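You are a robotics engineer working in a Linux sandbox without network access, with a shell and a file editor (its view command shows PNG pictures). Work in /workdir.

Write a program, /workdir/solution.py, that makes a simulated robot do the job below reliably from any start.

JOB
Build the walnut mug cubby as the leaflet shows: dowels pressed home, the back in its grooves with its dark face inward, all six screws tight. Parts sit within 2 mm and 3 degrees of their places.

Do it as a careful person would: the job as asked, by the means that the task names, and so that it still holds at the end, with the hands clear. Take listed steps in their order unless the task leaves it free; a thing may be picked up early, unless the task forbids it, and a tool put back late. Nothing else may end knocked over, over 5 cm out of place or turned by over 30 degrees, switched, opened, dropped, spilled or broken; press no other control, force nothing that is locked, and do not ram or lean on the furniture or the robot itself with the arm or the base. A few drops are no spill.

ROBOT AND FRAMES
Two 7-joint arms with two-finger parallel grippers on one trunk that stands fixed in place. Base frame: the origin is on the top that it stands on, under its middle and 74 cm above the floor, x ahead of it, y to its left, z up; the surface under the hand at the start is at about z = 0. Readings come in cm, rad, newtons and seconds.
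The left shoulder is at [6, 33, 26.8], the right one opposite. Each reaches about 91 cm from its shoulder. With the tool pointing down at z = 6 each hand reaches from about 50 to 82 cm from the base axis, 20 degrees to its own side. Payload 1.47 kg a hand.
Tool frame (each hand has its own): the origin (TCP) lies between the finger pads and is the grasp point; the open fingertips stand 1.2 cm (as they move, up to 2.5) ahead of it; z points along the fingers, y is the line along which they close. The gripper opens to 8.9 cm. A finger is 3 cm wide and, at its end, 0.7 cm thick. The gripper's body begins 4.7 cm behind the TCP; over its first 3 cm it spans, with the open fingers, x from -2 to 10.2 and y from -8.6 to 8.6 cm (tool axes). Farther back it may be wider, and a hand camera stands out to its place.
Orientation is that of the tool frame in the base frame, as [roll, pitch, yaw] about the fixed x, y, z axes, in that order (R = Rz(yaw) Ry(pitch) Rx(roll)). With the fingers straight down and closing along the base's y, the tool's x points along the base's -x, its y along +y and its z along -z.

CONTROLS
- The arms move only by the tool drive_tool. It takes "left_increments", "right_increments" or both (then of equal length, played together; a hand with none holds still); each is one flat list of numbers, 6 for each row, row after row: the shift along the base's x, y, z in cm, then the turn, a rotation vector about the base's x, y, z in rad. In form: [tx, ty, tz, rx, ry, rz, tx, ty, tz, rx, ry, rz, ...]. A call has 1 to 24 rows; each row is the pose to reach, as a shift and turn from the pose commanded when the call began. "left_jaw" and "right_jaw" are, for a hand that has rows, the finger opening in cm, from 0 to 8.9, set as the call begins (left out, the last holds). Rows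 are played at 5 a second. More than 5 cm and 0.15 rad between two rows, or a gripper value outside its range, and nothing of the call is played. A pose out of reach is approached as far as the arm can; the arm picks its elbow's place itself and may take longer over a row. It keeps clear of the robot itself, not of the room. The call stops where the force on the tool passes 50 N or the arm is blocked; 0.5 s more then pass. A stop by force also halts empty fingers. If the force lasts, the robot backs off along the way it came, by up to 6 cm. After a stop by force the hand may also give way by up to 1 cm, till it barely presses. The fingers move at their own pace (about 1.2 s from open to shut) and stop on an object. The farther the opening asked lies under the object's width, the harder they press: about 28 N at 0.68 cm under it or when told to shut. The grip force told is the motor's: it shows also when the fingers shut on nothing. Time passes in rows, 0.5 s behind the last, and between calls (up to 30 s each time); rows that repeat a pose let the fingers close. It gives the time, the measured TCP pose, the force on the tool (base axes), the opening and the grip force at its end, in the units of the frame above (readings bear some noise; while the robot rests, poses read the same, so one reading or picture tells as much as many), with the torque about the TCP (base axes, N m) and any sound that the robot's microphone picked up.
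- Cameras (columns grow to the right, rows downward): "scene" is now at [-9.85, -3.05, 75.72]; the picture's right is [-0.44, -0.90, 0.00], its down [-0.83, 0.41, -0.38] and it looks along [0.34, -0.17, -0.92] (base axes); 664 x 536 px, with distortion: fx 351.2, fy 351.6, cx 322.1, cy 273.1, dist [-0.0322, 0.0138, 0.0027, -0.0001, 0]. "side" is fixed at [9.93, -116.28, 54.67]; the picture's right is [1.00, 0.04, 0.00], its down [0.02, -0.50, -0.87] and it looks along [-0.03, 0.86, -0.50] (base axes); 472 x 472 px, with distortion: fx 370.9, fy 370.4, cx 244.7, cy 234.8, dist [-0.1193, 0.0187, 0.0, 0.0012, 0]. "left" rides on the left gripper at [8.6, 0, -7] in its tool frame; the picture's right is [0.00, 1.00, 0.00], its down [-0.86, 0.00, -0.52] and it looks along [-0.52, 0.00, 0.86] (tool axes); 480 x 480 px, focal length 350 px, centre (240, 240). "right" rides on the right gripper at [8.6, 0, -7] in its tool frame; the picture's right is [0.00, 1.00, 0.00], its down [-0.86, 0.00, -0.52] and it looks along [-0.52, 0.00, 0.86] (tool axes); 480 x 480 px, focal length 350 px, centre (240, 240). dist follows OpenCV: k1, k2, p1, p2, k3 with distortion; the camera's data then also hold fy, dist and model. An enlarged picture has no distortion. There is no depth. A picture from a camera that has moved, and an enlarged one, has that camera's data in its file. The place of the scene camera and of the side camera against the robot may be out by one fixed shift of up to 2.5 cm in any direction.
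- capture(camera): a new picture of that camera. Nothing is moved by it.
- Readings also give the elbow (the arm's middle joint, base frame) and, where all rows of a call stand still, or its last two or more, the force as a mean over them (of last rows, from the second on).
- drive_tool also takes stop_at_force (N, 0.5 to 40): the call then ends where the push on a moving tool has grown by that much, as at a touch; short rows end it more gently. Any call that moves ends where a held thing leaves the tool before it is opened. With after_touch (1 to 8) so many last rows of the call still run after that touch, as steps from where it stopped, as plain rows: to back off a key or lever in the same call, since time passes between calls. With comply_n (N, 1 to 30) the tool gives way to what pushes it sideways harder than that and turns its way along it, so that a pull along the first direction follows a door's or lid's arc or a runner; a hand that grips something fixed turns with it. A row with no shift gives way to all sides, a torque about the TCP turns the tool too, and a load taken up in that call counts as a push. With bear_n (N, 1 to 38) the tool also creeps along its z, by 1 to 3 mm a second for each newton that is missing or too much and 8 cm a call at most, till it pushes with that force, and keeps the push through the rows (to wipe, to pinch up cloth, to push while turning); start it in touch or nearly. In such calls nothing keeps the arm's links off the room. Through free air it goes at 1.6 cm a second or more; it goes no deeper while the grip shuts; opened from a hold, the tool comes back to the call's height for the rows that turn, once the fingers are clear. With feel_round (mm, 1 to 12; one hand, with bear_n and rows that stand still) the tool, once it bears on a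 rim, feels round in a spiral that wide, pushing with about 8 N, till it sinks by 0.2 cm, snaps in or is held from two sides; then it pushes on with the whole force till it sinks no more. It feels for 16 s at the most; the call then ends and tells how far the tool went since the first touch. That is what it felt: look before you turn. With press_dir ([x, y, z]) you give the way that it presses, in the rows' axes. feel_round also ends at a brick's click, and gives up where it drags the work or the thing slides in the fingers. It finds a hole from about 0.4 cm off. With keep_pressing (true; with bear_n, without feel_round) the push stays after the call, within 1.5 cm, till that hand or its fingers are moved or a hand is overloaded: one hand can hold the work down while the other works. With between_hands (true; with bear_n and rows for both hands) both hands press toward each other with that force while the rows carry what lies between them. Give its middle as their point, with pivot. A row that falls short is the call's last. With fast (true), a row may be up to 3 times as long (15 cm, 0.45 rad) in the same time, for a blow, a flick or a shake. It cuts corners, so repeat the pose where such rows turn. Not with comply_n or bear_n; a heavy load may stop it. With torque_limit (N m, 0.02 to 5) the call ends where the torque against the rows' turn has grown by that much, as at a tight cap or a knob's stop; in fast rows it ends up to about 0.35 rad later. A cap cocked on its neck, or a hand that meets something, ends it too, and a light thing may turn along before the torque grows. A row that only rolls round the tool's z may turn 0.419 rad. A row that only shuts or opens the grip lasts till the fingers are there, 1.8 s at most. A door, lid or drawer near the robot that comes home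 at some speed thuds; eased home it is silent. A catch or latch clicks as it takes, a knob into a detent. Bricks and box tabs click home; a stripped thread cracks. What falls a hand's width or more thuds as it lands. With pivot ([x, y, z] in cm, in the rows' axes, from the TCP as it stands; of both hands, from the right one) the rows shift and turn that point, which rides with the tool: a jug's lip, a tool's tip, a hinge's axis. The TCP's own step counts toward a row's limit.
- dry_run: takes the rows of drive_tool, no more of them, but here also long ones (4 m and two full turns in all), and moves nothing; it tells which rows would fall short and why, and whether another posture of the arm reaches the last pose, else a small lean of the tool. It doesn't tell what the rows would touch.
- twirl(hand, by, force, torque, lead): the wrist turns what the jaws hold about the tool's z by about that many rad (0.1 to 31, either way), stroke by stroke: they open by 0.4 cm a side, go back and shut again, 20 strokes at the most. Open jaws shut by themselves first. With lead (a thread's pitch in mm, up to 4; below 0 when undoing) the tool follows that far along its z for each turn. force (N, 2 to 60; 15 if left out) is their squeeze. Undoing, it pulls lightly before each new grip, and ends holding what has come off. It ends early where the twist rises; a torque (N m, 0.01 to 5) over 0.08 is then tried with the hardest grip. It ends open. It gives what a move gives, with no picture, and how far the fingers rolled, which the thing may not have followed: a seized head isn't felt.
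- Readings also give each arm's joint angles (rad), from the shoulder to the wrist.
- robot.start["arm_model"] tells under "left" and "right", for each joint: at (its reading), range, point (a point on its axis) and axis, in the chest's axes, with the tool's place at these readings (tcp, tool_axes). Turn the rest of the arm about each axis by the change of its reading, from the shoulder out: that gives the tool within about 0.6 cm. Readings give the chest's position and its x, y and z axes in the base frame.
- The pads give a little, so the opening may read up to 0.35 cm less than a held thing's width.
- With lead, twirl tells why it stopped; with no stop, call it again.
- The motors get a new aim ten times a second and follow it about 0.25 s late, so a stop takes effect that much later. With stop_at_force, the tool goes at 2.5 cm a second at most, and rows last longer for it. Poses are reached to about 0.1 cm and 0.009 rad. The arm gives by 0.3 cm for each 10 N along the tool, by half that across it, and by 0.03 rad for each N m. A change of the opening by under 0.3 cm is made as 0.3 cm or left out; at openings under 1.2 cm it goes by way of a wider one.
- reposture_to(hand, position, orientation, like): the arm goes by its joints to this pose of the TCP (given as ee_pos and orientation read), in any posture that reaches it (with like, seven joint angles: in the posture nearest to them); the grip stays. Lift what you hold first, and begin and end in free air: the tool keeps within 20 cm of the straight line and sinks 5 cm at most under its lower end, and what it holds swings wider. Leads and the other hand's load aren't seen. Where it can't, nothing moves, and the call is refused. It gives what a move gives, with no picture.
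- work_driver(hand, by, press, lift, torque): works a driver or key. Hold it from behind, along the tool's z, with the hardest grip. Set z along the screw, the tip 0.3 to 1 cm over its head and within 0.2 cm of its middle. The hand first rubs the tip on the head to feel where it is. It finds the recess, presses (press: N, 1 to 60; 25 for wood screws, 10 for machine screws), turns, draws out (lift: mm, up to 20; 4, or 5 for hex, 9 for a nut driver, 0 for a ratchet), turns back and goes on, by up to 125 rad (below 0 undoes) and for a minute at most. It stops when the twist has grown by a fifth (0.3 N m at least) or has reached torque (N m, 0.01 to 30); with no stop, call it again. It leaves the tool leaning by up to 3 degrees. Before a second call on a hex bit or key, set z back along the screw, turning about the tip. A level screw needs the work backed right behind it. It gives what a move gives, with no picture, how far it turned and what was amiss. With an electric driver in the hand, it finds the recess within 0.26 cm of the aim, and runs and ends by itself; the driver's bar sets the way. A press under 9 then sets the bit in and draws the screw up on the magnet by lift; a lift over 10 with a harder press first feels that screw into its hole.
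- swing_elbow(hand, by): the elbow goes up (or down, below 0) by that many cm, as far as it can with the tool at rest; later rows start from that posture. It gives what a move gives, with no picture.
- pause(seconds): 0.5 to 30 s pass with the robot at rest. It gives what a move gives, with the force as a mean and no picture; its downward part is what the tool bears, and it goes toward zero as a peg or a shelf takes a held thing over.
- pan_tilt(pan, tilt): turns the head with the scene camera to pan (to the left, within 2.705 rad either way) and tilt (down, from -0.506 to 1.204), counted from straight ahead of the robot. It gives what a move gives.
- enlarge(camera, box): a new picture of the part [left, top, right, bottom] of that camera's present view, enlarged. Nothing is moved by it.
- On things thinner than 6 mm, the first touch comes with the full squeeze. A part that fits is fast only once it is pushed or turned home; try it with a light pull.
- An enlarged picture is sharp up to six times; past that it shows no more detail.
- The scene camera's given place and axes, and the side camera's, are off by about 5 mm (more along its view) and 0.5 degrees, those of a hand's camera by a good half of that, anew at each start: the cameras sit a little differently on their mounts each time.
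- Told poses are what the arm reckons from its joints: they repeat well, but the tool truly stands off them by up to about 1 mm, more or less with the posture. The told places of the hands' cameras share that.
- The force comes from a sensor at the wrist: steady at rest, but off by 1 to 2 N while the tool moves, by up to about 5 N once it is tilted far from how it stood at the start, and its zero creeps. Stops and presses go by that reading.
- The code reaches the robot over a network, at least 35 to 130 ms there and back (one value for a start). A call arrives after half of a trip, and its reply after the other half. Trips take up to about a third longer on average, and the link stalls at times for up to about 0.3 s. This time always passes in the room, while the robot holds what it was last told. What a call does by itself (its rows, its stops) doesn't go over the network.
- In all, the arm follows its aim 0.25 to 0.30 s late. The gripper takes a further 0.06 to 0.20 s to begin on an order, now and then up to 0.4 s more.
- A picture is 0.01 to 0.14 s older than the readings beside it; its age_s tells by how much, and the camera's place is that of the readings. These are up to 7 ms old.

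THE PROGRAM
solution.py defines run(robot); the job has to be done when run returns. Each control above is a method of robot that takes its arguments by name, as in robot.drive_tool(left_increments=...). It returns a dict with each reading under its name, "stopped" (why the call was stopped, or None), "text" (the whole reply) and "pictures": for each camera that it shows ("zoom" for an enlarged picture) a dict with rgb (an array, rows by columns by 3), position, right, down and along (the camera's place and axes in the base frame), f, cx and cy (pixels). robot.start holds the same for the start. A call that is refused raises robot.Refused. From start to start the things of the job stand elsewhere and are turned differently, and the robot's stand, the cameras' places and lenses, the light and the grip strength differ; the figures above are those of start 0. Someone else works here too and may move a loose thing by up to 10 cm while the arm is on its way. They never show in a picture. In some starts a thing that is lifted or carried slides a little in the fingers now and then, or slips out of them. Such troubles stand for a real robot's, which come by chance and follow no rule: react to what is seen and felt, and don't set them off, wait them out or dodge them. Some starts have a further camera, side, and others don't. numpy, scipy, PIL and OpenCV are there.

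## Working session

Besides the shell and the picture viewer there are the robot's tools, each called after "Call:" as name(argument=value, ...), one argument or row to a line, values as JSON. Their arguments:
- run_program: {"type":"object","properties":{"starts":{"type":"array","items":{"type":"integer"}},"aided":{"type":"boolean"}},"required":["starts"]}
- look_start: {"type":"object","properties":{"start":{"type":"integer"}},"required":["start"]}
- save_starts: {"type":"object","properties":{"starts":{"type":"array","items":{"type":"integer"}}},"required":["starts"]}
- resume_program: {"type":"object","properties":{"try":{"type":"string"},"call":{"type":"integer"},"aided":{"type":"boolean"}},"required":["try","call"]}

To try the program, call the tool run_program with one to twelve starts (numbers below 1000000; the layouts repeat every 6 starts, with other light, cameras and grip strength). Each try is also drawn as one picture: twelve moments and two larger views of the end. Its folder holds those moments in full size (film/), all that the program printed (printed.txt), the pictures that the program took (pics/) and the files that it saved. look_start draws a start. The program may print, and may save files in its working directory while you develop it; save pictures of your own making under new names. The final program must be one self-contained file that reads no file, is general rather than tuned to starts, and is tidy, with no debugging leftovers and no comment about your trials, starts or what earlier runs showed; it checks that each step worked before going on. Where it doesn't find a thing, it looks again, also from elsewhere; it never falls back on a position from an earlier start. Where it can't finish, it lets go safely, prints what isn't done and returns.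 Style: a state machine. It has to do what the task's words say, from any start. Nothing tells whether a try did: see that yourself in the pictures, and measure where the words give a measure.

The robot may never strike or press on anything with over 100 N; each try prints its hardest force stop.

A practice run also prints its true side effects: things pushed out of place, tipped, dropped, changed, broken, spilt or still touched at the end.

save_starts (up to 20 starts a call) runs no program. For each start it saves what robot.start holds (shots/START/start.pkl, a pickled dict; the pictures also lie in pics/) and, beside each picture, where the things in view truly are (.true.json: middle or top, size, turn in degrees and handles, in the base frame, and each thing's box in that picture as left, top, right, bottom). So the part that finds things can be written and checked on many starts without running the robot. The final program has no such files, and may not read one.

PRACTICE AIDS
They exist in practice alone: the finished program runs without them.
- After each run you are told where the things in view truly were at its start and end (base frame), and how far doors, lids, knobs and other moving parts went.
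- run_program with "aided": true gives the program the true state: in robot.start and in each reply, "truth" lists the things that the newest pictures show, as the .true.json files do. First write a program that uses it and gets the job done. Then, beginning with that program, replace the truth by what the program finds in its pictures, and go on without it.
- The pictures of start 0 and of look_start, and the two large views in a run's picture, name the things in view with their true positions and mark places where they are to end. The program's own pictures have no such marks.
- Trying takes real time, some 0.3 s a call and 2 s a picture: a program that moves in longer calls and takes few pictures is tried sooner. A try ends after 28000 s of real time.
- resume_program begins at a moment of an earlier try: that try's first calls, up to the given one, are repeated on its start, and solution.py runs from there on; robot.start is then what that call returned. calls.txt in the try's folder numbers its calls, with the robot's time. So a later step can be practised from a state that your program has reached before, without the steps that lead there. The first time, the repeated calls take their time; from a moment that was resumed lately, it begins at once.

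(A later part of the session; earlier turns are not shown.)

```bash
cd /workdir/dev; cat a_core.py
```

```text
"""Builds the walnut mug cubby: dowels, sides, divider, back, top and six screws, in the leaflet's order.

Lengths are in cm, angles in rad, forces in N. A pose is a 4 x 4 matrix in the base frame.
"""
from collections import Counter

import cv2
import numpy as np
from scipy import ndimage
from scipy.optimize import least_squares

X, Y, Z = np.eye(3)
rad = np.radians


class Trouble(Exception):
    """A step did not work out."""


class Lost(Trouble):
    """A thing has left the fingers."""


class Astray(Trouble):
    """The bottom doesn't lie where it can be worked on."""


# ---------------------------------------------------------------- poses

def unit(v):
    v = np.asarray(v, float)
    return v / np.linalg.norm(v)


def turn(vector):
    return cv2.Rodrigues(np.array(vector, float))[0]


def turn_vector(R):
    skew = np.array([R[2, 1] - R[1, 2], R[0, 2] - R[2, 0], R[1, 0] - R[0, 1]]) / 2
    sine, cosine = np.linalg.norm(skew), (np.trace(R) - 1) / 2
    if sine < 1e-4:
        return skew if cosine > 0 else cv2.Rodrigues(np.array(R, float))[0].ravel()
    return skew / sine * np.arctan2(sine, cosine)


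def nearest_rotation(M):
    U, _, V = np.linalg.svd(M)
    return U @ V


def pose(point=(0, 0, 0), R=np.eye(3)):
    T = np.eye(4)
    T[:3, :3], T[:3, 3] = R, point
    return T


def flat(x, y, yaw, z=0.0):
    return pose((x, y, z), turn(yaw * Z))


def yaw_of(T):
    return np.arctan2(T[1, 0], T[0, 0])


def wrap(angle):
    return (angle + np.pi) % (2 * np.pi) - np.pi


def inverse(T):
    return pose(-T[:3, :3].T @ T[:3, 3], T[:3, :3].T)


def apply(T, points):
    return np.asarray(points, float) @ T[:3, :3].T + T[:3, 3]


def shifted(T, by):
    return pose(T[:3, 3] + by, T[:3, :3])


def drawn_back(T, by):
    """A tool pose moved back along its fingers."""
    return T @ pose((0, 0, -by))


def turned(T, vector, about):
    R = turn(vector)
    return pose(about + R @ (T[:3, 3] - about), R @ T[:3, :3])


def aimed(point, along, camera_side):
    """The tool pose at a point, with the fingers along one direction and the camera toward another."""
    z = unit(along)
    x = unit(np.asarray(camera_side, float) - z * (z @ camera_side))
    return pose(point, np.c_[x, np.cross(z, x), z])


def viewpoint(eye, target, up):
    """The tool pose that has its camera at the eye, looking at the target, with `up` at the top of the picture."""
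    along = unit(np.asarray(target, float) - eye)
    down = -unit(np.asarray(up, float) - along * (along @ up))
    return pose(eye, np.c_[np.cross(down, along), down, along]) @ inverse(MOUNT)


def difference(A, B):
    """The shift and the turn, in base axes, that take pose A to pose B."""
    return np.r_[B[:3, 3] - A[:3, 3], turn_vector(B[:3, :3] @ A[:3, :3].T)]


def moved(T, step):
    return pose(T[:3, 3] + step[:3], turn(step[3:]) @ T[:3, :3])


def between(A, B, shift, angle):
    """Evenly spaced poses after A up to B, at most this far apart."""
    step = difference(A, B)
    count = int(max(1, np.ceil(np.linalg.norm(step[:3]) / shift), np.ceil(np.linalg.norm(step[3:]) / angle)))
    return [moved(A, step * (i + 1) / count) for i in range(count)]


def from_angles(point, angles):
    return pose(point, turn(angles[2] * Z) @ turn(angles[1] * Y) @ turn(angles[0] * X))


def to_angles(T):
    yaw = yaw_of(T)
    R = turn(-yaw * Z) @ T[:3, :3]
    return [float(np.arctan2(-R[1, 2], R[1, 1])), float(np.arctan2(-R[2, 0], R[0, 0])), float(yaw)]


def floats(values):
    return [float(v) for v in np.ravel(values)]


# ---------------------------------------------------------------- the robot's shape

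MOUNT = pose((8.6, 0.0, -6.95), nearest_rotation(np.array([[0, 1, 0], [-.856, 0, -.517], [-.517, 0, .856]]).T))
FRAME, FOCAL = 480, 350
TIP = 2.55
WIDE_OPEN = 8.9
MAST = [(pose((0, 0, 3.5)), (5, 5, 3.5)), (pose((0, 0, 8.5)), (4, 2.8, 1.5)), (pose((-1, 0, 10.4)), (8.4, 2.7, 0.8)),
        (pose((-4.5, 0, 43), turn(-0.185 * Y)), (2.2, 2.2, 34))]
WALL = [(pose((79, 0, 50)), (10, 200, 100))]


def hand_balls(opening):
    """Balls (x, y, z, radius in the tool frame) that cover the gripper and its camera."""
    balls = [(0, 0, -15, 4.2), (-4, 0, -10.3, 2.6), (9.6, 0, -8.5, 2.1), (6.3, 0, -11, 1.5)]
    for s in (-1, 1):
        finger = s * (opening / 2 + 0.6)
        balls += [(0.4, 2.2 * s, -7.6, 3.3), (0.2, 1.2 * s, -11.5, 3.9), (0, s * (4.2 + 0.4 * opening), -5.3, 1.5),
                  (0, finger, -1.8, 1.6), (0, finger, 1.0, 1.6)]
    return np.array(balls, float)


def box_balls(T, half, spacing=2.5):
    """Balls that fill a board or a bar."""
    radius = min(half)
    axes = [np.linspace(radius - h, h - radius, int(np.ceil(2 * (h - radius) / spacing)) + 1) for h in half]
    points = np.stack(np.meshgrid(*axes), -1).reshape(-1, 3)
    return np.c_[apply(T, points), np.full(len(points), radius + 0.2)]


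def box_distance(points, T, half):
    outside = np.abs((points - T[:3, 3]) @ T[:3, :3]) - half
    return np.linalg.norm(np.maximum(outside, 0), axis=-1) + np.minimum(outside.max(-1), 0)


def ball_gap(points, radii, other_points, other_radii):
    apart = np.linalg.norm(points[..., :, None, :] - other_points[..., None, :, :], axis=-1)
    return (apart - radii[:, None] - other_radii).min((-1, -2))


class Arm:
    """Kinematics of one arm, for many postures at once."""

    def __init__(self, model, chest):
        self.zero = np.array(model["at"])
        self.low, self.high = np.array(model["range"]).T
        self.points = apply(chest, model["point"])
        self.axes = np.array([unit(a) for a in model["axis"]]) @ chest[:3, :3].T
        self.tool = chest @ pose(model["tcp"], nearest_rotation(np.array(model["tool_axes"]).T))
        self.skew = np.array([np.cross(np.eye(3), a) for a in self.axes])
        self.shoulder = self.points[0]
        shoulder, _, upper, elbow, wrist, _, flange = self.points
        fore = wrist + self.axes[4] * ((elbow - wrist) @ self.axes[4])
        along, up = self.tool[:3, 2], unit(upper - shoulder)
        inward, outward = np.sign(shoulder[1]) * self.axes[[1, 3]] * [[-1], [1]]
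        balls = [(0, shoulder * (1, 1, f), 5.3) for f in (0.1, 0.35, 0.6, 0.8, 1.0)] + [(0, shoulder + 4.5 * inward, 5.3)]
        self.column = len(balls)
        balls += [(1, shoulder + a * inward + b * up, 5.3) for a, b in ((8.8, 0), (8.8, 6), (7.5, 11), (0, 12), (0, 18), (0, 24))]
        self.root = len(balls)
        balls += [(2, elbow + a * outward, 5.5) for a in (-1.5, 3.5, 8.5)]
        balls += [(3, fore + 8 * outward + f * (wrist - fore), 4.8) for f in (0.05, 0.25)]
        balls += [(4, fore + f * (wrist - fore), 5.3) for f in (0.25, 0.43, 0.62, 0.8)]
        self.outer = len(balls)
        balls += [(4, wrist + s * self.axes[5], 5.0) for s in (-3, 3)]
        balls += [(5, flange - d * along, 4.3) for d in (12, 8, 4)]
        self.ball_links, self.ball_points, self.ball_radii = (np.array(v) for v in zip(*balls))

    def links(self, Q):
        R, t = np.tile(np.eye(3), (len(Q), 1, 1)), np.zeros((len(Q), 3))
        turns, shifts = [], []
        for point, K, change in zip(self.points, self.skew, (Q - self.zero).T):
            pivot = R @ point + t
            R = R @ (np.eye(3) + np.sin(change)[:, None, None] * K + (1 - np.cos(change))[:, None, None] * (K @ K))
            t = pivot - R @ point
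            turns.append(R)
            shifts.append(t)
        return np.stack(turns, 1), np.stack(shifts, 1)

    def forward(self, q):
        R, t = self.links(np.array([q]))
        return pose(t[0, -1], R[0, -1]) @ self.tool

    def balls(self, Q, on_tool):
        R, t = self.links(np.atleast_2d(Q))
        arm = np.einsum("nbij,bj->nbi", R[:, self.ball_links], self.ball_points) + t[:, self.ball_links]
        hand = np.einsum("nij,bj->nbi", R[:, -1], apply(self.tool, on_tool[:, :3])) + t[:, -1, None]
        return np.concatenate([arm, hand], 1), np.r_[self.ball_radii, on_tool[:, 3]]

    def room(self, Q):
        """How far each posture stays from the joints' limits; the elbow may come closer to its own."""
        return (np.minimum(Q - self.low, self.high - Q) + (0, 0, 0, 0.17, 0, 0, 0)).min(1)

    def solve(self, T, Q, steps, free=np.ones(7)):
        """Moves the postures Q toward the pose T; also tells which of them get there."""
        Q = np.array(Q, float)
        for _ in range(steps):
            R, t = self.links(Q)
            tcp, axes = R[:, -1] @ self.tool[:3, 3] + t[:, -1], R[:, -1] @ self.tool[:3, :3]
            twist = np.cross(axes.transpose(0, 2, 1), T[:3, :3].T).sum(1) / 2
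            error = np.c_[(T[:3, 3] - tcp) / 30, twist]
            A = np.einsum("nkij,kj->nki", R, self.axes)
            P = np.einsum("nkij,kj->nki", R, self.points) + t
            J = np.concatenate([np.cross(A, tcp[:, None] - P) / 30, A], 2) * free[:, None]
            move = (J @ np.linalg.solve(J.transpose(0, 2, 1) @ J + 1e-3 * np.eye(6), error[..., None]))[..., 0]
            move *= np.minimum(1, 0.5 / (np.abs(move).max(1) + 1e-9))[:, None]
            Q = np.clip(Q + move, self.low + 0.03, self.high - 0.03)
        upright = np.einsum("nij,ij->n", axes, T[:3, :3]) > 2
        return Q, upright & (np.linalg.norm(error, axis=1) < 2e-3)

    def postures(self, T):
        """Distinct postures that reach the pose T with the elbow up and the wrist bent the usual way."""
        rng = np.random.default_rng(0)
        seeds = rng.uniform([-1.8, -0.9, 0, 1.2, -2.6, 0.5, -2.8], [1.8, 0.8, 0, 2.8, 2.6, 2.4, 2.8], (70, 7))
        seeds[:, 2] = np.resize([0, 0, 0, 0.4, -0.4], len(seeds))
        Q, good = self.solve(T, seeds, 30, np.array([1, 1, 0, 1, 1, 1, 1.0]))
        found = []
        for q in Q[good & (Q[:, 5] > 0.2) & (Q[:, 3] > 0.6) & (np.abs(Q[:, 0]) < 2.3)]:
            if all(np.abs(q - other).max() > 0.1 for other in found):
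                found.append(q)
        return np.array(found).reshape(-1, 7)


class Hand:
    """One arm with its gripper and camera: it plans its ways and makes the robot's calls."""

    def __init__(self, cell, name):
        start = cell.robot.start
        chest = pose(start["chest position"], nearest_rotation(np.array(start["chest axes"]).T))
        self.cell, self.name = cell, name
        self.arm = Arm(cell.arm_model[name], chest)
        self.base = self.arm.shoulder * (1, 1, 0)
        self.side = np.sign(self.base[1])
        self.held, self.load = None, np.zeros((0, 4))
        self.camera_error, self.table_colour = np.eye(4), np.ones(3)
        self.rng = np.random.default_rng(1)
        self.aim = self.T

    def reading(self, key):
        return np.array(self.cell.reply[f"{self.name}_{key}"], float)

    @property
    def T(self):
        return from_angles(self.reading("ee_pos"), self.reading("orientation"))

    @property
    def q(self):
        return self.reading("joint angles")

    @property
    def opening(self):
        return float(self.reading("opening"))

    @property
    def force(self):
        return self.reading("wrist_force")

    @property
    def other(self):
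        return next(hand for hand in self.cell.hands if hand is not self)

    def carry(self, T=None, half=None):
        """Notes the box, in the tool frame, that the hand holds; without one, that it holds nothing."""
        self.held, self.load = (None, np.zeros((0, 4))) if T is None else ((T, half), box_balls(T, half))

    def outline(self, Q):
        return self.arm.balls(Q, np.r_[hand_balls(self.opening), self.load])

    # planning

    def clearance(self, Q, touching=False):
        """The least gap to anything for each posture; with touching, the fingers and the load don't count."""
        arm = self.arm
        points, radii = self.outline(Q)
        body = len(arm.ball_radii) + len(hand_balls(0))
        if touching:
            keep = np.r_[np.ones(len(arm.ball_radii), bool), hand_balls(0)[:, 2] < -7]
            points, radii = points[:, :body][:, keep], radii[:body][keep]
        moving, moving_radii = points[:, arm.column:], radii[arm.column:]
        slack = 2.7 * (np.arange(arm.column, len(radii)) < arm.root)  # the shoulder keeps to its way exactly
        gap = (moving[..., 2] - moving_radii).min(1)
        for T, half in self.cell.obstacles():
            gap = np.minimum(gap, (box_distance(moving, T, half) - moving_radii + slack).min(1))
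        other, other_radii = self.other.outline(self.other.q)
        if touching:
            other, other_radii = other[:, :body], other_radii[:body]
        gap = np.minimum(gap, ball_gap(moving, moving_radii, other, other_radii))
        root = slice(0, arm.root)
        gap = np.minimum(gap, ball_gap(points[:, arm.outer:], radii[arm.outer:], points[:, root], radii[root]) + 1)
        if len(radii) > body:
            fore = slice(arm.root, arm.outer + 2)
            gap = np.minimum(gap, ball_gap(points[:, body:], radii[body:], points[:, fore], radii[fore]))
        return gap

    def strain(self, Q):
        """For each posture, how hard the load's weight turns it between the pads, against what they hold safely."""
        if not self.held:
            return np.zeros(len(Q))
        (T, half), down = self.held, -(self.arm.links(Q)[0][:, -1] @ self.arm.tool[:3, :3])[:, 2]
        return np.abs(np.cross(T[:3, 3], down)[:, 1]) * np.prod(half) / min(half) / 400

    def rate(self, poses):
        """The best posture for the first pose from which straight moves reach the others, and its cost."""
        arm = self.arm
        Q = arm.postures(poses[0])
        if not len(Q):
            return None, np.inf
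        cost = 2.5 * np.abs(Q[:, 2]) + 0.1 * np.abs(Q - self.q).sum(1) + 2 * np.maximum(np.abs(Q[:, 1]) - 1.2, 0)
        gap, room, now = self.clearance(Q), arm.room(Q), Q
        cost[gap < 0.2] = np.inf
        for A, B in zip(poses, poses[1:]):
            for T in between(A, B, 4.0, 0.2):
                now, good = arm.solve(T, now, 6)
                near = self.clearance(now, touching=True)
                cost[~good | (near < -0.3)] = np.inf
                gap, room = np.minimum(gap, near + 1), np.minimum(room, arm.room(now))
        cost += 0.5 * np.maximum(2.5 - gap, 0) + 8 * np.maximum(0.25 - room, 0)
        best = int(np.argmin(cost))
        return Q[best], cost[best]

    def choose(self, options, good_enough=0.9):
        """The index of the best of some pose sequences; earlier ones are preferred."""
        costs = []
        for poses in options:
            costs.append(self.rate(poses)[1] + 0.1 * len(costs))
            if costs[-1] < good_enough:
                break
        if not np.isfinite(min(costs)):
            raise Trouble(f"the {self.name} hand can't reach its place")
        return int(np.argmin(costs))

    def path(self, goal, margins):
        """Postures from the present one to the goal with free straight ways between them."""
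        start, arm = self.q, self.arm
        ends = np.array([start, goal])
        end_gaps, most_strain = self.clearance(ends), max(1, *self.strain(ends) + 0.15)

        def free(a, b, margin):
            Q = np.linspace(a, b, int(np.abs(b - a).max() / 0.04) + 2)
            if self.strain(Q).max() > most_strain:
                return False
            from_ends = np.abs(Q[:, None] - ends).max(2)
            need = np.minimum(margin, (end_gaps - 0.15 + 6 * np.maximum(from_ends - 0.05, 0)).min(1))
            return all((self.clearance(Q[k::3]) >= need[k::3]).all() for k in range(min(3, len(Q))))

        def raised(q, height):
            T = arm.forward(q)
            if T[2, 3] > height - 2:
                return []
            Q, good = arm.solve(shifted(T, (height - T[2, 3]) * Z), [q], 25)
            return [Q[0]] if good[0] and Q[0, 5] > 0.2 else []

        for margin in margins:
            for height in (0, 16, 28, 38, 50):
                way = [start, *raised(start, height), *raised(goal, height), goal]
                if all(free(a, b, margin) for a, b in zip(way, way[1:])):
                    if len(way) > 2 and free(way[0], way[2], margin):
                        del way[1]
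                    return way
        return self.wander(start, goal, lambda a, b: free(a, b, 2.5))

    def wander(self, start, goal, free):
        """Grows a tree of postures from either end until they meet, and shortens the way through them."""
        trees = [[(start, None)], [(goal, None)]]
        for k in range(700):
            spread = (0.3 + k / 400) * np.array([1, .7, .1, 1, .6, .6, .8])
            sample = start + self.rng.random() * (goal - start) + self.rng.normal(size=7) * spread
            sample, tips = np.clip(sample, self.arm.low + 0.1, self.arm.high - 0.1), []
            sample[5] = max(sample[5], 0.4)
            for tree in trees:
                node = min(tree, key=lambda n: np.linalg.norm(n[0] - sample))
                reach = np.linalg.norm(sample - node[0])
                if free(node[0], sample):
                    tree.append((sample, node))
                    tips.append(tree[-1])
                elif reach > 0.35 and free(node[0], part := node[0] + (sample - node[0]) * 0.35 / reach):
                    tree.append((part, node))
            if len(tips) == 2:
                break
        else:
            raise Trouble(f"the {self.name} hand finds no free way")
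        halves = [[], []]
        for half, node in zip(halves, tips):
            while node is not None:
                half.append(node[0])
                node = node[1]
        way = halves[0][::-1] + halves[1][1:]
        for _ in range(40):
            i = self.rng.integers(1, len(way) - 1)
            middle = way[i] + self.rng.uniform(0.2, 0.6) * ((way[i - 1] + way[i + 1]) / 2 - way[i])
            if len(way) > 3 and free(way[i - 1], way[i + 1]):
                del way[i]
            elif free(way[i - 1], middle) and free(middle, way[i + 1]):
                way[i] = middle
        return way

    # moving

    def travel(self, T, *then):
        """Goes through free air to T, in a posture from which straight moves reach the further poses."""
        goal, cost = self.rate([T, *then])
        if not np.isfinite(cost):
            raise Trouble(f"the {self.name} hand can't reach its place")
        self.take_posture(goal)
        return goal

    def take_posture(self, goal):
        for margins in ((4.0, 2.5), (4.0, 2.5), (7.0, 5.0, 2.5), (9.0, 6.0, 2.5)):
            way = self.path(np.array(goal), margins)
            if all(self.sweep(q) for q in way[1:]):
                return
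        raise Trouble(f"the {self.name} hand doesn't get to its place")

    def sweep(self, goal):
        """Leads the tool along the way on which all joints turn evenly to this posture.

        The arm lets its elbow drift as it goes, so the elbow is set right wherever that comes to much."""
        pace, swing = (3.0, 0.11) if len(self.load) else (4.5, 0.14)
        poses = [self.arm.forward(q) for q in np.linspace(self.q, goal, 31)]
        steps = np.array([difference(A, B) for A, B in zip(poses, poses[1:])])
        effort = np.maximum(np.linalg.norm(steps[:, :3], axis=1) / pace, np.linalg.norm(steps[:, 3:], axis=1) / swing)
        effort = np.r_[0, np.cumsum(effort + 1e-6)]
        marks = np.interp(np.linspace(0, effort[-1], int(1.05 * effort[-1]) + 2)[1:], effort, np.linspace(0, 1, 31))
        rows, drifted = [], self.q
        for k, q in enumerate(self.q + np.outer(marks, goal - self.q), 1):
            rows.append(self.arm.forward(q))
            drifted = self.arm.solve(rows[-1], [drifted], 3)[0][0]
            if k == len(marks) or self.stray(drifted, q) > 1:
                stopped = self.follow(rows, 4.9, 0.149)
                if stopped and "force" in stopped:
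                    raise Trouble(f"the {self.name} hand met something on its way")
                if not stopped and self.stray(self.q, q) > (1 if k == len(marks) else 0.7):
                    self.reposture(q)
                if stopped or self.stray(self.q, q) > 1.3:
                    return False
                rows, drifted = [], self.q
        return True

    def stray(self, q, planned):
        """How far a posture is from the planned one with the same pose of the tool, against what does no harm."""
        here, there = self.outline([q, planned])[0]
        return max(np.linalg.norm(here - there, axis=1).max() / 8, np.abs(q - planned)[3:].max() / 0.6)

    def reposture(self, q):
        T = self.arm.forward(q)
        try:
            self.cell.call("reposture_to", hand=self.name, position=floats(T[:3, 3]), orientation=to_angles(T),
                           like=floats(q))
            self.aim = self.T
        except self.cell.robot.Refused:
            pass

    def drive(self, poses, **options):
        """One call of drive_tool through these poses; gives the reason why it fell short, or None."""
        options[f"{self.name}_increments"] = floats([difference(self.aim, T) for T in poses])
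        stopped = self.cell.call("drive_tool", **options)["stopped"]
        off, free = difference(self.T, poses[-1]), "bear_n" not in options and np.linalg.norm(self.force) < 15
        if not stopped and free and (np.linalg.norm(off[:3]) > 1.5 or np.linalg.norm(off[3:]) > 0.1):
            stopped = "out of reach"
        self.aim = self.T if stopped or "bear_n" in options else poses[-1]
        return stopped

    def follow(self, poses, pace=3.0, swing=0.1, **options):
        """Goes straight from pose to pose, at most `pace` cm and `swing` rad a row."""
        rows = [T for A, B in zip([self.aim, *poses], poses) for T in between(A, B, pace, swing)]
        for batch in np.array_split(rows, (len(rows) + 23) // 24):
            stopped = self.drive(batch, **options)
            if stopped:
                return stopped
        return None

    def line(self, T, pace=3.0, swing=0.1):
        """Goes straight to T through free air and makes up for what it falls short."""
        stopped = self.follow([T], pace, swing)
        for _ in range(2):
            off = difference(self.T, T)
            if stopped or (np.linalg.norm(off[:3]) < 0.13 and np.linalg.norm(off[3:]) < 0.012):
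                break
            self.aim = self.T
            stopped = self.follow([T], pace, swing)
        if stopped:
            raise Trouble(f"the {self.name} hand was stopped: {stopped}")

    def touch(self, T, force, pace=0.5):
        """Goes straight toward T; tells whether something stopped it before."""
        return bool(self.follow([T], pace, 0.03, stop_at_force=force))

    def wiggle(self, T, sway):
        """Goes slowly to T while swaying to and fro."""
        step = difference(self.aim, T)
        self.drive([shifted(moved(self.aim, step * k / 24), np.sin(k * np.pi / 3) * sway) for k in range(1, 25)])

    def bear(self, force, direction, seconds=2.0, **options):
        return self.drive([self.aim] * min(24, int(5 * seconds)), bear_n=force, press_dir=floats(direction), **options)

    def jaw(self, opening):
        self.drive([self.aim], **{f"{self.name}_jaw": float(opening)})

    def grasp(self, width):
        """Shuts the fingers; tells whether they hold something of this width."""
        self.jaw(0)
        return max(width - 0.36, 0.4 * width) < self.opening < width + 0.2

    def release(self, opening):
        self.carry()
        self.jaw(opening)

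    def rise(self, by, pace=3.0):
        self.line(shifted(self.aim, by * Z), pace)

    def look(self, points=None, border=1.5):
        """A picture of this hand's camera; with points, of the part that holds them, enlarged."""
        self.cell.call("pause", seconds=0.5)
        if points is not None:
            in_camera = apply(inverse(self.T @ MOUNT), np.reshape(points, (-1, 3)))
            depth = np.maximum(in_camera[:, 2:], 1)
            pixels, reach = FRAME / 2 + FOCAL * in_camera[:, :2] / depth, FOCAL * border / depth
            low, high = np.clip([(pixels - reach).min(0), (pixels + reach).max(0)], 0, FRAME)
            size = max((high - low).max(), FRAME / 6)
            if size < 0.8 * FRAME:
                corner = np.clip((low + high - size) / 2, 0, FRAME - size)
                box = [int(v) for v in (*corner, *(corner + size))]
                return self.view(self.cell.call("enlarge", camera=self.name, box=box)["pictures"]["zoom"])
        return self.view(self.cell.call("capture", camera=self.name)["pictures"][self.name])

    def view(self, picture):
        return View(picture, self.camera_error, self.table_colour, self.opening)

    def tool_in(self, view):
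        """This hand's pose when a picture was just taken; its own camera tells that most exactly."""
        return view.tool if np.linalg.norm((view.tool - self.T)[:3, 3]) < 1 else self.T


class Cell:
    """The robot with both hands, and the boxes that they must keep clear of."""

    def __init__(self, robot):
        self.robot, self.reply = robot, robot.start
        self.arm_model = robot.start["arm_model"]
        self.boxes = {"mast": MAST, "wall": WALL}
        self.hands = [Hand(self, "left"), Hand(self, "right")]

    def call(self, name, **arguments):
        reply = getattr(self.robot, name)(**arguments)
        if "left_ee_pos" in reply:
            self.reply = reply
        for hand in self.hands:
            if hand.held and hand.opening < 0.8 * min(hand.held[1]):
                hand.carry()
                hand.aim = hand.T
                raise Lost(f"what the {hand.name} hand held has slipped out")
        return reply

    def obstacles(self):
        return [(T, np.array(half)) for boxes in self.boxes.values() for T, half in boxes]
```

```bash
cd /workdir/dev; sed -n 1,380p d_job.py
```

```text
# ---------------------------------------------------------------- the job

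class Job(Table):
    """The states of the job. Each does one step, checks it and gives the next state; after a Trouble it is tried again."""

    TRIES = 6

    def __init__(self, robot):
        super().__init__(robot)
        self.dowels, self.screws = [], []
        self.part = self.hole = self.spot = None
        self.holster = self.tip = self.bar = self.screw_on = self.proud = None
        self.visits, self.tries, self.pending = Counter(), 0, self.calibrate

    @property
    def again(self):
        return self.tries > 1

    def enter(self, state):
        """Counts the tries at a state since the last progress, and gives up after too many."""
        key = state.__name__, len(self.built), len(self.filled)
        self.visits[key] += 1
        self.tries = self.visits[key]
        return state if self.tries <= self.TRIES else self.give_up

    def next_step(self):
        """Chooses the leaflet's next step."""
        for self.part in PLACE:
            for self.hole in HOLES.get(self.part, ()):
                if self.hole not in self.filled:
                    return self.fetch_dowel
            if self.part not in self.built:
                return self.fetch_board
        for self.hole in SCREW_HOLES:
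            if self.hole not in self.filled:
                return self.fetch_screw if self.main.held else self.fetch_driver
        return self.return_driver if self.main.held else self.finish

    # getting ready

    def survey(self):
        """Both hands look over the whole table from above."""
        cell = self.cell
        left, right = cell.hands
        cell.boxes["unseen"] = [(pose((45, 0, 10)), (30, 100, 10)), (pose((50, 0, 13.5)), (25, 100, 13.5))]
        for hand in cell.hands:
            hand.jaw(WIDE_OPEN)
            hand.follow([shifted(hand.T, max(40 - hand.T[2, 3], 0) * Z)], 4.5)
        pictures = {left: [], right: []}
        for x, step in ((30, 0), (38, 14), (24, -14)):
            for hand, y in ((left, 66), (right, -2), (right, -34), (right, -66), (left, 34)):
                y = np.clip(y + step, -70, 70)
                hand.travel(viewpoint((x, y, 60), (x, y, 0), X))
                pictures[hand].append(hand.look().picture)
            for hand in cell.hands:
                hand.table_colour = table_colour([hand.view(picture) for picture in pictures[hand]])
            views = [hand.view(picture) for hand in cell.hands for picture in pictures[hand]]
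            for thing in SEARCH:
                if thing not in self.place and (thing != "block" or "driver" in self.place):
                    self.search(thing, views, self.place["driver"][:3, 3] if thing == "block" else None, 8.0)
            if len(self.place) == len(SEARCH):
                break
        else:
            raise Trouble("not found: " + ", ".join(thing for thing in SEARCH if thing not in self.place))
        del cell.boxes["unseen"]
        self.main, self.far = (left, right) if self.place["cubby"][1, 3] > 0 else (right, left)
        self.park(self.far)
        return self.square_up

    def square_up(self):
        """Slides the bottom to the building site under the shut fingertips."""
        hand = self.far if self.main.held else self.main
        for tolerance in np.linspace(0.6, 1.7, 12):
            self.find("cubby")
            spots, misses = self.off_site()
            log("site", self.building_site(), "cubby", self.place["cubby"], misses)
            if misses.max() < tolerance:
                return self.pending
            spot = spots[0] if misses[0] > 2.0 else spots[np.argmax(misses)]
            start, goal = apply(self.place["cubby"], spot), apply(self.building_site(), spot)
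            if hand is self.far:
                self.park(self.main)
            inward = unit((hand.base - start) * (1, 1, 0))
            presses = [aimed(start + 0.6 * Z, lean * inward - Z, turn(heading * Z) @ inward) @ pose((0, 0, -TIP))
                       for lean in (0.2, 0.35) for heading in rad((180, 90, -90))]
            ways = [[shifted(press, 4 * Z), press, shifted(press, goal - start)] for press in presses]
            hand.jaw(0)
            above, press, end = ways[hand.choose(ways)]
            hand.travel(above, press, end)
            hand.line(shifted(press, Z))
            if hand.touch(shifted(press, -0.9 * Z), 4):
                hand.drive([hand.aim] * 4 + between(hand.aim, shifted(hand.aim, goal - start), 0.6, 0.1)[:20],
                           bear_n=14, press_dir=floats(-Z))
            hand.rise(6)
            hand.jaw(WIDE_OPEN)
            if hand is self.far:
                self.park(hand)
        raise Trouble("the bottom doesn't come to lie where it can be worked on")

    def calibrate(self):
        """Finds how the main hand's camera sits on its mount, from looks at the bottom from several sides."""
        hand, T, views = self.main, self.place["cubby"], []
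        for eye, up in (((0, 0, 36), X), ((13, 0, 30), X), ((3, 17, 30), Y), ((3, -17, 30), -Y)):
            hand.travel(viewpoint(apply(T, eye), apply(T, (0, 0, THICK)), up))
            views.append(hand.look())

        def camera(k):
            return lambda n: shifted(views[k].told @ moved(np.eye(4), n[3:9]), n[9 + 3 * k:12 + 3 * k])

        sightings = [sighting for k, view in enumerate(views) for sighting in self.sightings("cubby", view, camera(k))]
        fit = Fit(sightings, (1, 1, 0.05, *[0.3] * 3, *[0.006] * 3, *[0.04] * 3 * len(views)), 1.0)
        log("calibration", fit.numbers[:9], fit.supports, fit.doubt[:9])
        if min(fit.supports[::2]) < 0.5:
            return self.square_up
        hand.camera_error = moved(np.eye(4), fit.numbers[3:9])
        self.note("cubby", T @ flat(*fit.numbers[:3]))
        return self.sort_pins

    def sort_pins(self):
        """Tells the screws in the stand from the dowels by their colour."""
        self.find("stand")
        heads = apply(self.place["stand"], [(*pin, SCREW_HEAD) for pin in PINS])
        view = self.main.look(heads)
        redness = sample(view.red, view.project(heads))
        order = np.argsort(redness)
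        log("pins", redness)
        if redness[order[6]] - redness[order[5]] < 0.04:
            raise Trouble("the screws can't be told from the dowels")
        self.screws, self.dowels = [PINS[k] for k in order[:6]], [PINS[k] for k in order[6:]]
        return self.next_step()

    # pressing and feeling with the shut fingertips

    def press_home(self, spot, R, force, sway=None):
        """Presses down on a spot, rocking along `sway`; tells whether it went home."""
        hand, home = self.main, pose(spot, R) @ pose((0, 0, -TIP))
        hand.line(shifted(home, 2.6 * Z))
        hand.jaw(0)
        rest, stalls = hand.force, 0
        hand.touch(shifted(home, -0.3 * Z), 3, 0.3)
        for _ in range(20):
            before, push = hand.T[2, 3], hand.force - rest
            goal = shifted(hand.aim, np.r_[0.035 * push[:2], -np.clip(0.03 * (force + 2 - push[2]), -0.3, 0.6)])
            rows, firm = between(hand.aim, goal, 0.25, 0.1), push[2] > 0.8 * force
            if firm and sway is not None:
                rows += [shifted(goal, np.sin(k * np.pi / 4) * sway) for k in range(1, 17)] + [goal]
            stopped = hand.drive(rows)
            height = hand.T[2, 3] - home[2, 3]
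            log("   press", hand.force - rest, "height", height, stopped)
            stalls += firm and hand.T[2, 3] > before - 0.04
            if stopped or height < -0.8 or stalls > (height > 0.05) * 2:
                break
        log("pressed", height, hand.force - rest, stopped)
        hand.line(shifted(home, 3.5 * Z), 1.0)
        return -0.75 < height < 0.12

    def upright_at(self, point):
        """The tool's pose with the shut fingertips on a point of the cubby."""
        T = self.place["cubby"]
        return aimed(apply(T, point), -Z, T[:3, 0]) @ pose((0, 0, -TIP))

    def height_at(self, point, force, start=1.5):
        """How far above a point of the cubby the shut fingertips meet something, pushing with this force."""
        hand, home = self.main, self.upright_at(point)
        hand.jaw(0)
        hand.travel(shifted(home, (start + 3) * Z), home)
        hand.line(shifted(home, start * Z))
        hand.touch(shifted(home, -0.8 * Z), force, 0.2)
        height = hand.T[2, 3] - home[2, 3]
        log("height", point, height)
        hand.line(shifted(home, (start + 3) * Z))
        return height

    # the dowels

    def fetch_dowel(self):
        hand = self.main
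        pin = min(self.dowels, key=lambda pin: np.linalg.norm(apply(self.place["stand"], (*pin, 0)) - hand.base))
        headings = [heading + twist for twist in rad((0, 15, -15)) for heading in self.outward("stand", pin, 4)]
        hand.jaw(1.9)
        grip, _ = self.approach("stand", [flat(*pin, h, DOWEL_TOP - DOWEL / 2) @ DOWEL_GRIP for h in headings], 6)
        hand.line(drawn_back(grip, 1.8))
        hand.touch(grip, 5)
        if hand.T[2, 3] > grip[2, 3] + 0.35 or not hand.grasp(2 * DOWEL_HALF[0]):
            hand.jaw(1.9)
            hand.line(drawn_back(grip, 6))
            raise Trouble("the fingers don't get the dowel")
        hand.carry(inverse(hand.T) @ grip @ inverse(DOWEL_GRIP), DOWEL_HALF)
        self.dowels.remove(pin)
        hand.follow([shifted(hand.aim, 2.1 * Z), drawn_back(shifted(hand.aim, 2.1 * Z), 4)], 1.0)
        return self.set_dowel

    def set_dowel(self):
        """Puts the dowel into its hole as far as the fingers can push it."""
        hand, hole = self.main, self.hole
        rims = [flat(*hole[:2], heading, THICK + DOWEL / 2) @ inverse(hand.held[0]) for heading in self.outward("cubby", hole, 12)]
        rim, view = self.approach("cubby", rims, 4)
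        slide = dowel_slide(view, view.tool @ hand.held[0])
        if abs(slide) > 0.15:
            hand.carry(hand.held[0] @ pose(-slide * Z), DOWEL_HALF)
            rim = shifted(rim, slide * Z)
        hand.line(shifted(rim, 0.5 * Z))
        hand.touch(shifted(rim, -0.9 * Z), 4, 0.15)
        log("sunk", rim[:3, 3] - hand.T[:3, 3])
        if hand.T[2, 3] > rim[2, 3] - 0.28:
            hand.bear(8, -Z, feel_round=4)
            log("felt", rim[:3, 3] - hand.T[:3, 3], self.cell.reply["stopped"])
        if hand.T[2, 3] > rim[2, 3] - 0.28 or np.linalg.norm((hand.T - rim)[:2, 3]) > 0.7:
            hand.rise(4)
            raise Trouble("the dowel doesn't find its hole")
        if hand.T[2, 3] > rim[2, 3] - 1.0:
            hand.touch(shifted(hand.aim, (rim[2, 3] - 1.4 - hand.T[2, 3]) * Z), 11, 0.1)
        log("pushed", rim[:3, 3] - hand.T[:3, 3])
        self.spot = inverse(self.place["cubby"]) @ pose((*(hand.T @ hand.held[0])[:2, 3], DOWEL_HOME), hand.aim[:3, :3])
        hand.release(2.0)
        hand.rise(2.5)
        return self.press_dowel

    def press_dowel(self):
        hand = self.main
        if self.again:
            self.approach("cubby", [self.spot @ pose((0, 0, -TIP))], 6)
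        spot = self.place["cubby"] @ self.spot
        if not self.press_home(spot[:3, 3], spot[:3, :3], 34):
            raise Trouble("the dowel isn't home")
        self.filled.append(self.hole)
        return self.next_step()

    # boards in the hands

    def fetch_board(self):
        hand, part = self.main, self.part
        thickness = 2 * min(HALF[part])
        self.find("rack")
        hand.jaw(thickness + 1.6)
        _, view = self.approach("rack", [in_rack(part) @ RACK_GRIP[part]], 12)
        grip = self.locate_in_rack(part, view) @ RACK_GRIP[part]
        hand.line(shifted(grip, 5 * Z))
        hand.touch(grip, 6)
        log("at board", hand.T[:3, 3] - grip[:3, 3])
        if hand.T[2, 3] > grip[2, 3] + 0.7 or not hand.grasp(thickness):
            hand.jaw(thickness + 1.6)
            hand.rise(8)
            raise Trouble(f"the fingers don't get the {part}")
        hand.carry(pose(apply(inverse(hand.T), grip[:3, 3]) * (1, 0, 1)) @ inverse(RACK_GRIP[part]), HALF[part])
        self.racked.remove(part)
        self.note("rack")
        return self.lift_board

    def lift_board(self):
        hand = self.main
        others = max(corners(*box)[:, 2].max() for box in self.shapes("rack"))
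        for height, pace in ((RACK_FLOOR + 5, 1.0), (others + 4, 2.0)):
            lowest = corners(*self.loads()[0])[:, 2].min()
            hand.rise(max(height - lowest, 0), pace)
        return {"back": self.start_back, "top": self.pass_top}.get(self.part, self.pass_foot)

    def meeting(self, x, y, heading):
        """A board's pose in the air between the arms, lying flat with its z toward the main arm's side."""
        side = self.main.side
        along, across = (np.array([np.cos(a), side * np.sin(a), 0]) for a in (rad(heading), rad(heading + 90)))
        return pose((x, y * side, 42), np.c_[across, np.cross(along, across), along])

    def hand_over(self, giver, meetings, grip):
        """The giver holds the board at one of the meetings, and the other hand takes it there by this grip."""
        taker = giver.other
        if giver.held:
            if self.again:
                self.park(taker)
            holds = [T @ inverse(giver.held[0]) for T in meetings]
            hold = holds[giver.choose([[T, drawn_back(T, 8)] for T in holds])]
            giver.travel(hold, drawn_back(hold, 8))
            T = giver.T @ giver.held[0] @ grip
            taker.jaw(4.5)
            taker.travel(shifted(drawn_back(T, 8), 7 * Z), drawn_back(T, 8), T)
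            views = [taker.look()]
            self.measure_held(giver, views)
            taker.line(drawn_back(giver.T @ giver.held[0] @ grip, 8))
            self.measure_held(giver, views + [taker.look()])
            board, half = giver.T @ giver.held[0], giver.held[1]
            T = board @ grip
            taker.line(drawn_back(T, 5))
            taker.touch(T, 6)
            log("took", apply(inverse(T), taker.T[:3, 3]), taker.force)
            if np.linalg.norm((taker.T - T)[:3, 3]) > 0.8 or not taker.grasp(THICK):
                taker.jaw(4.5)
                taker.line(drawn_back(T, 8))
                raise Trouble(f"the {taker.name} hand doesn't get the {self.part}")
            taker.carry(inverse(taker.T) @ board, half)
            giver.release(4.5)
        giver.line(drawn_back(giver.aim, 8))

    # the sides and the divider

    def pass_foot(self):
        self.hand_over(self.main, [self.meeting(43, 0, 75), self.meeting(43, -8, 60)], FOOT_GRIP)
        return self.pass_head

    def pass_head(self):
        self.hand_over(self.far, [self.meeting(43, 0, 90), self.meeting(43, -8, 90)], HEAD_GRIP)
        return self.set_upright

    def set_upright(self):
        """Sets a side or the divider on its dowels, and lets go only once it is stuck on them."""
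        hand, part, seat = self.main, self.part, pose(PLACE[self.part])
        self.park(self.far)
        aside = shifted(seat, (2.2, 4 * hand.side, 0) if part == "divider" else (0, 5 * np.sign(seat[1, 3]), 0))
        _, view = self.approach("cubby", [aside @ inverse(hand.held[0])], 4.0)
        self.measure_held(hand, [view, hand.look(apply(hand.T @ hand.held[0], np.array(HALF[part]) * (1, 0, -1)), 4)])
        on_dowels = self.place["cubby"] @ shifted(seat, (DOWEL_HOME - THICK) * Z) @ inverse(hand.held[0])

        def sink(x, y):
            T = shifted(on_dowels, self.place["cubby"][:3, :2] @ (x, y))
            hand.line(shifted(T, 1.2 * Z))
            hand.line(shifted(T, 0.5 * Z))
            hand.touch(shifted(T, -1.9 * Z), 9, 0.12)
            depth = T[2, 3] - hand.T[2, 3]
            log("sink", x, y, depth)
            return depth

        beside_holes = sink(1.0, 0)
        for offset in ((0, 0), (0.13, 0), (-0.13, 0), (0, 0.12), (0, -0.12), (0.26, 0), (-0.26, 0)):
            if abs(beside_holes) > 0.6:
                break
            hand.rise(0.8)
            if sink(*offset) > beside_holes + 0.11:
                hand.touch(shifted(hand.aim, -1.6 * Z), 18, 0.15)
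                log("second touch", on_dowels[:3, 3] - hand.T[:3, 3])
                if on_dowels[2, 3] - hand.T[2, 3] < beside_holes + 0.36:
                    break
                hand.release(4)
                self.add_part(part)
                return self.press_upright
        hand.rise(4, 0.5)
        raise Trouble(f"the {part} doesn't go onto its dowels")

    def press_upright(self):
        hand, middle = self.main, (0, PLACE[self.part][1], UPPER)
        hand.rise(max(UPPER + TIP + 3 - hand.T[2, 3], 0))
        if self.again:
            self.approach("cubby", [inverse(self.place["cubby"]) @ self.upright_at(middle)], 8)
        T = self.place["cubby"]
        if not self.press_home(apply(T, middle), self.upright_at(middle)[:3, :3], 36, 0.6 * T[:3, 0]):
            raise Trouble(f"the {self.part} isn't home")
        self.find("cubby")
        return self.next_step()

    # the back

    def measure_back(self, reach=0.8):
        """How deep the back's left and right corner lie in their grooves."""
        _, y, z = HALF["back"]
        back = self.measure_over(self.main, (0.5, 0.03, 1, 0.003, 0.08, 0.003), reach)
        return UPPER - apply(back, [(0, y, -z), (0, -y, -z)])[:, 2]

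    def back_at(self, lead, x, y, z, tilt):
        """The tool's pose with the back's leading corner this far from its groove's mouth, and the other one higher."""
        corner = pose((PLACE["back"][0] + x, lead * (HALF["back"][1] + y), UPPER + z), turn(-lead * tilt * X))
        middle = corner @ pose((0, -lead * HALF["back"][1], HALF["back"][2]))
        return self.place["cubby"] @ middle @ inverse(self.main.held[0])

    def start_back(self):
        """Works the back's lower corners into the grooves, one after the other."""
        hand = self.main
        if self.again:
            hand.rise(max(self.back_at(1, 0, 0, 4, 0)[2, 3] - hand.T[2, 3], 0), 0.5)
            self.park(self.far)
            self.find("cubby")
        hand.travel(self.back_at(1, 0, 0, 4, 0), self.back_at(1, 0, 0, -14, 0))
        self.watch(self.far, (6.5, 0, 22), [((-14, -8, 44), -X), ((-12, -8, 40), -X)])
        sway = 0.33 * self.place["cubby"][:3, 0]
        for k, x in enumerate((0, 0, 0, 0.1, -0.1, 0.1, -0.1, 0, 0.2, -0.2)):
            lead = (1, -1)[k // 2 % 2]
            self.measure_back(3.0)
            hand.line(self.back_at(lead, x, -0.25, 1.0, 0.03))
            self.measure_back()
            hand.line(self.back_at(lead, x, -0.25, 0.3, 0.03))
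            hand.wiggle(self.back_at(lead, x, -0.25, -0.6, 0.035), sway)
```

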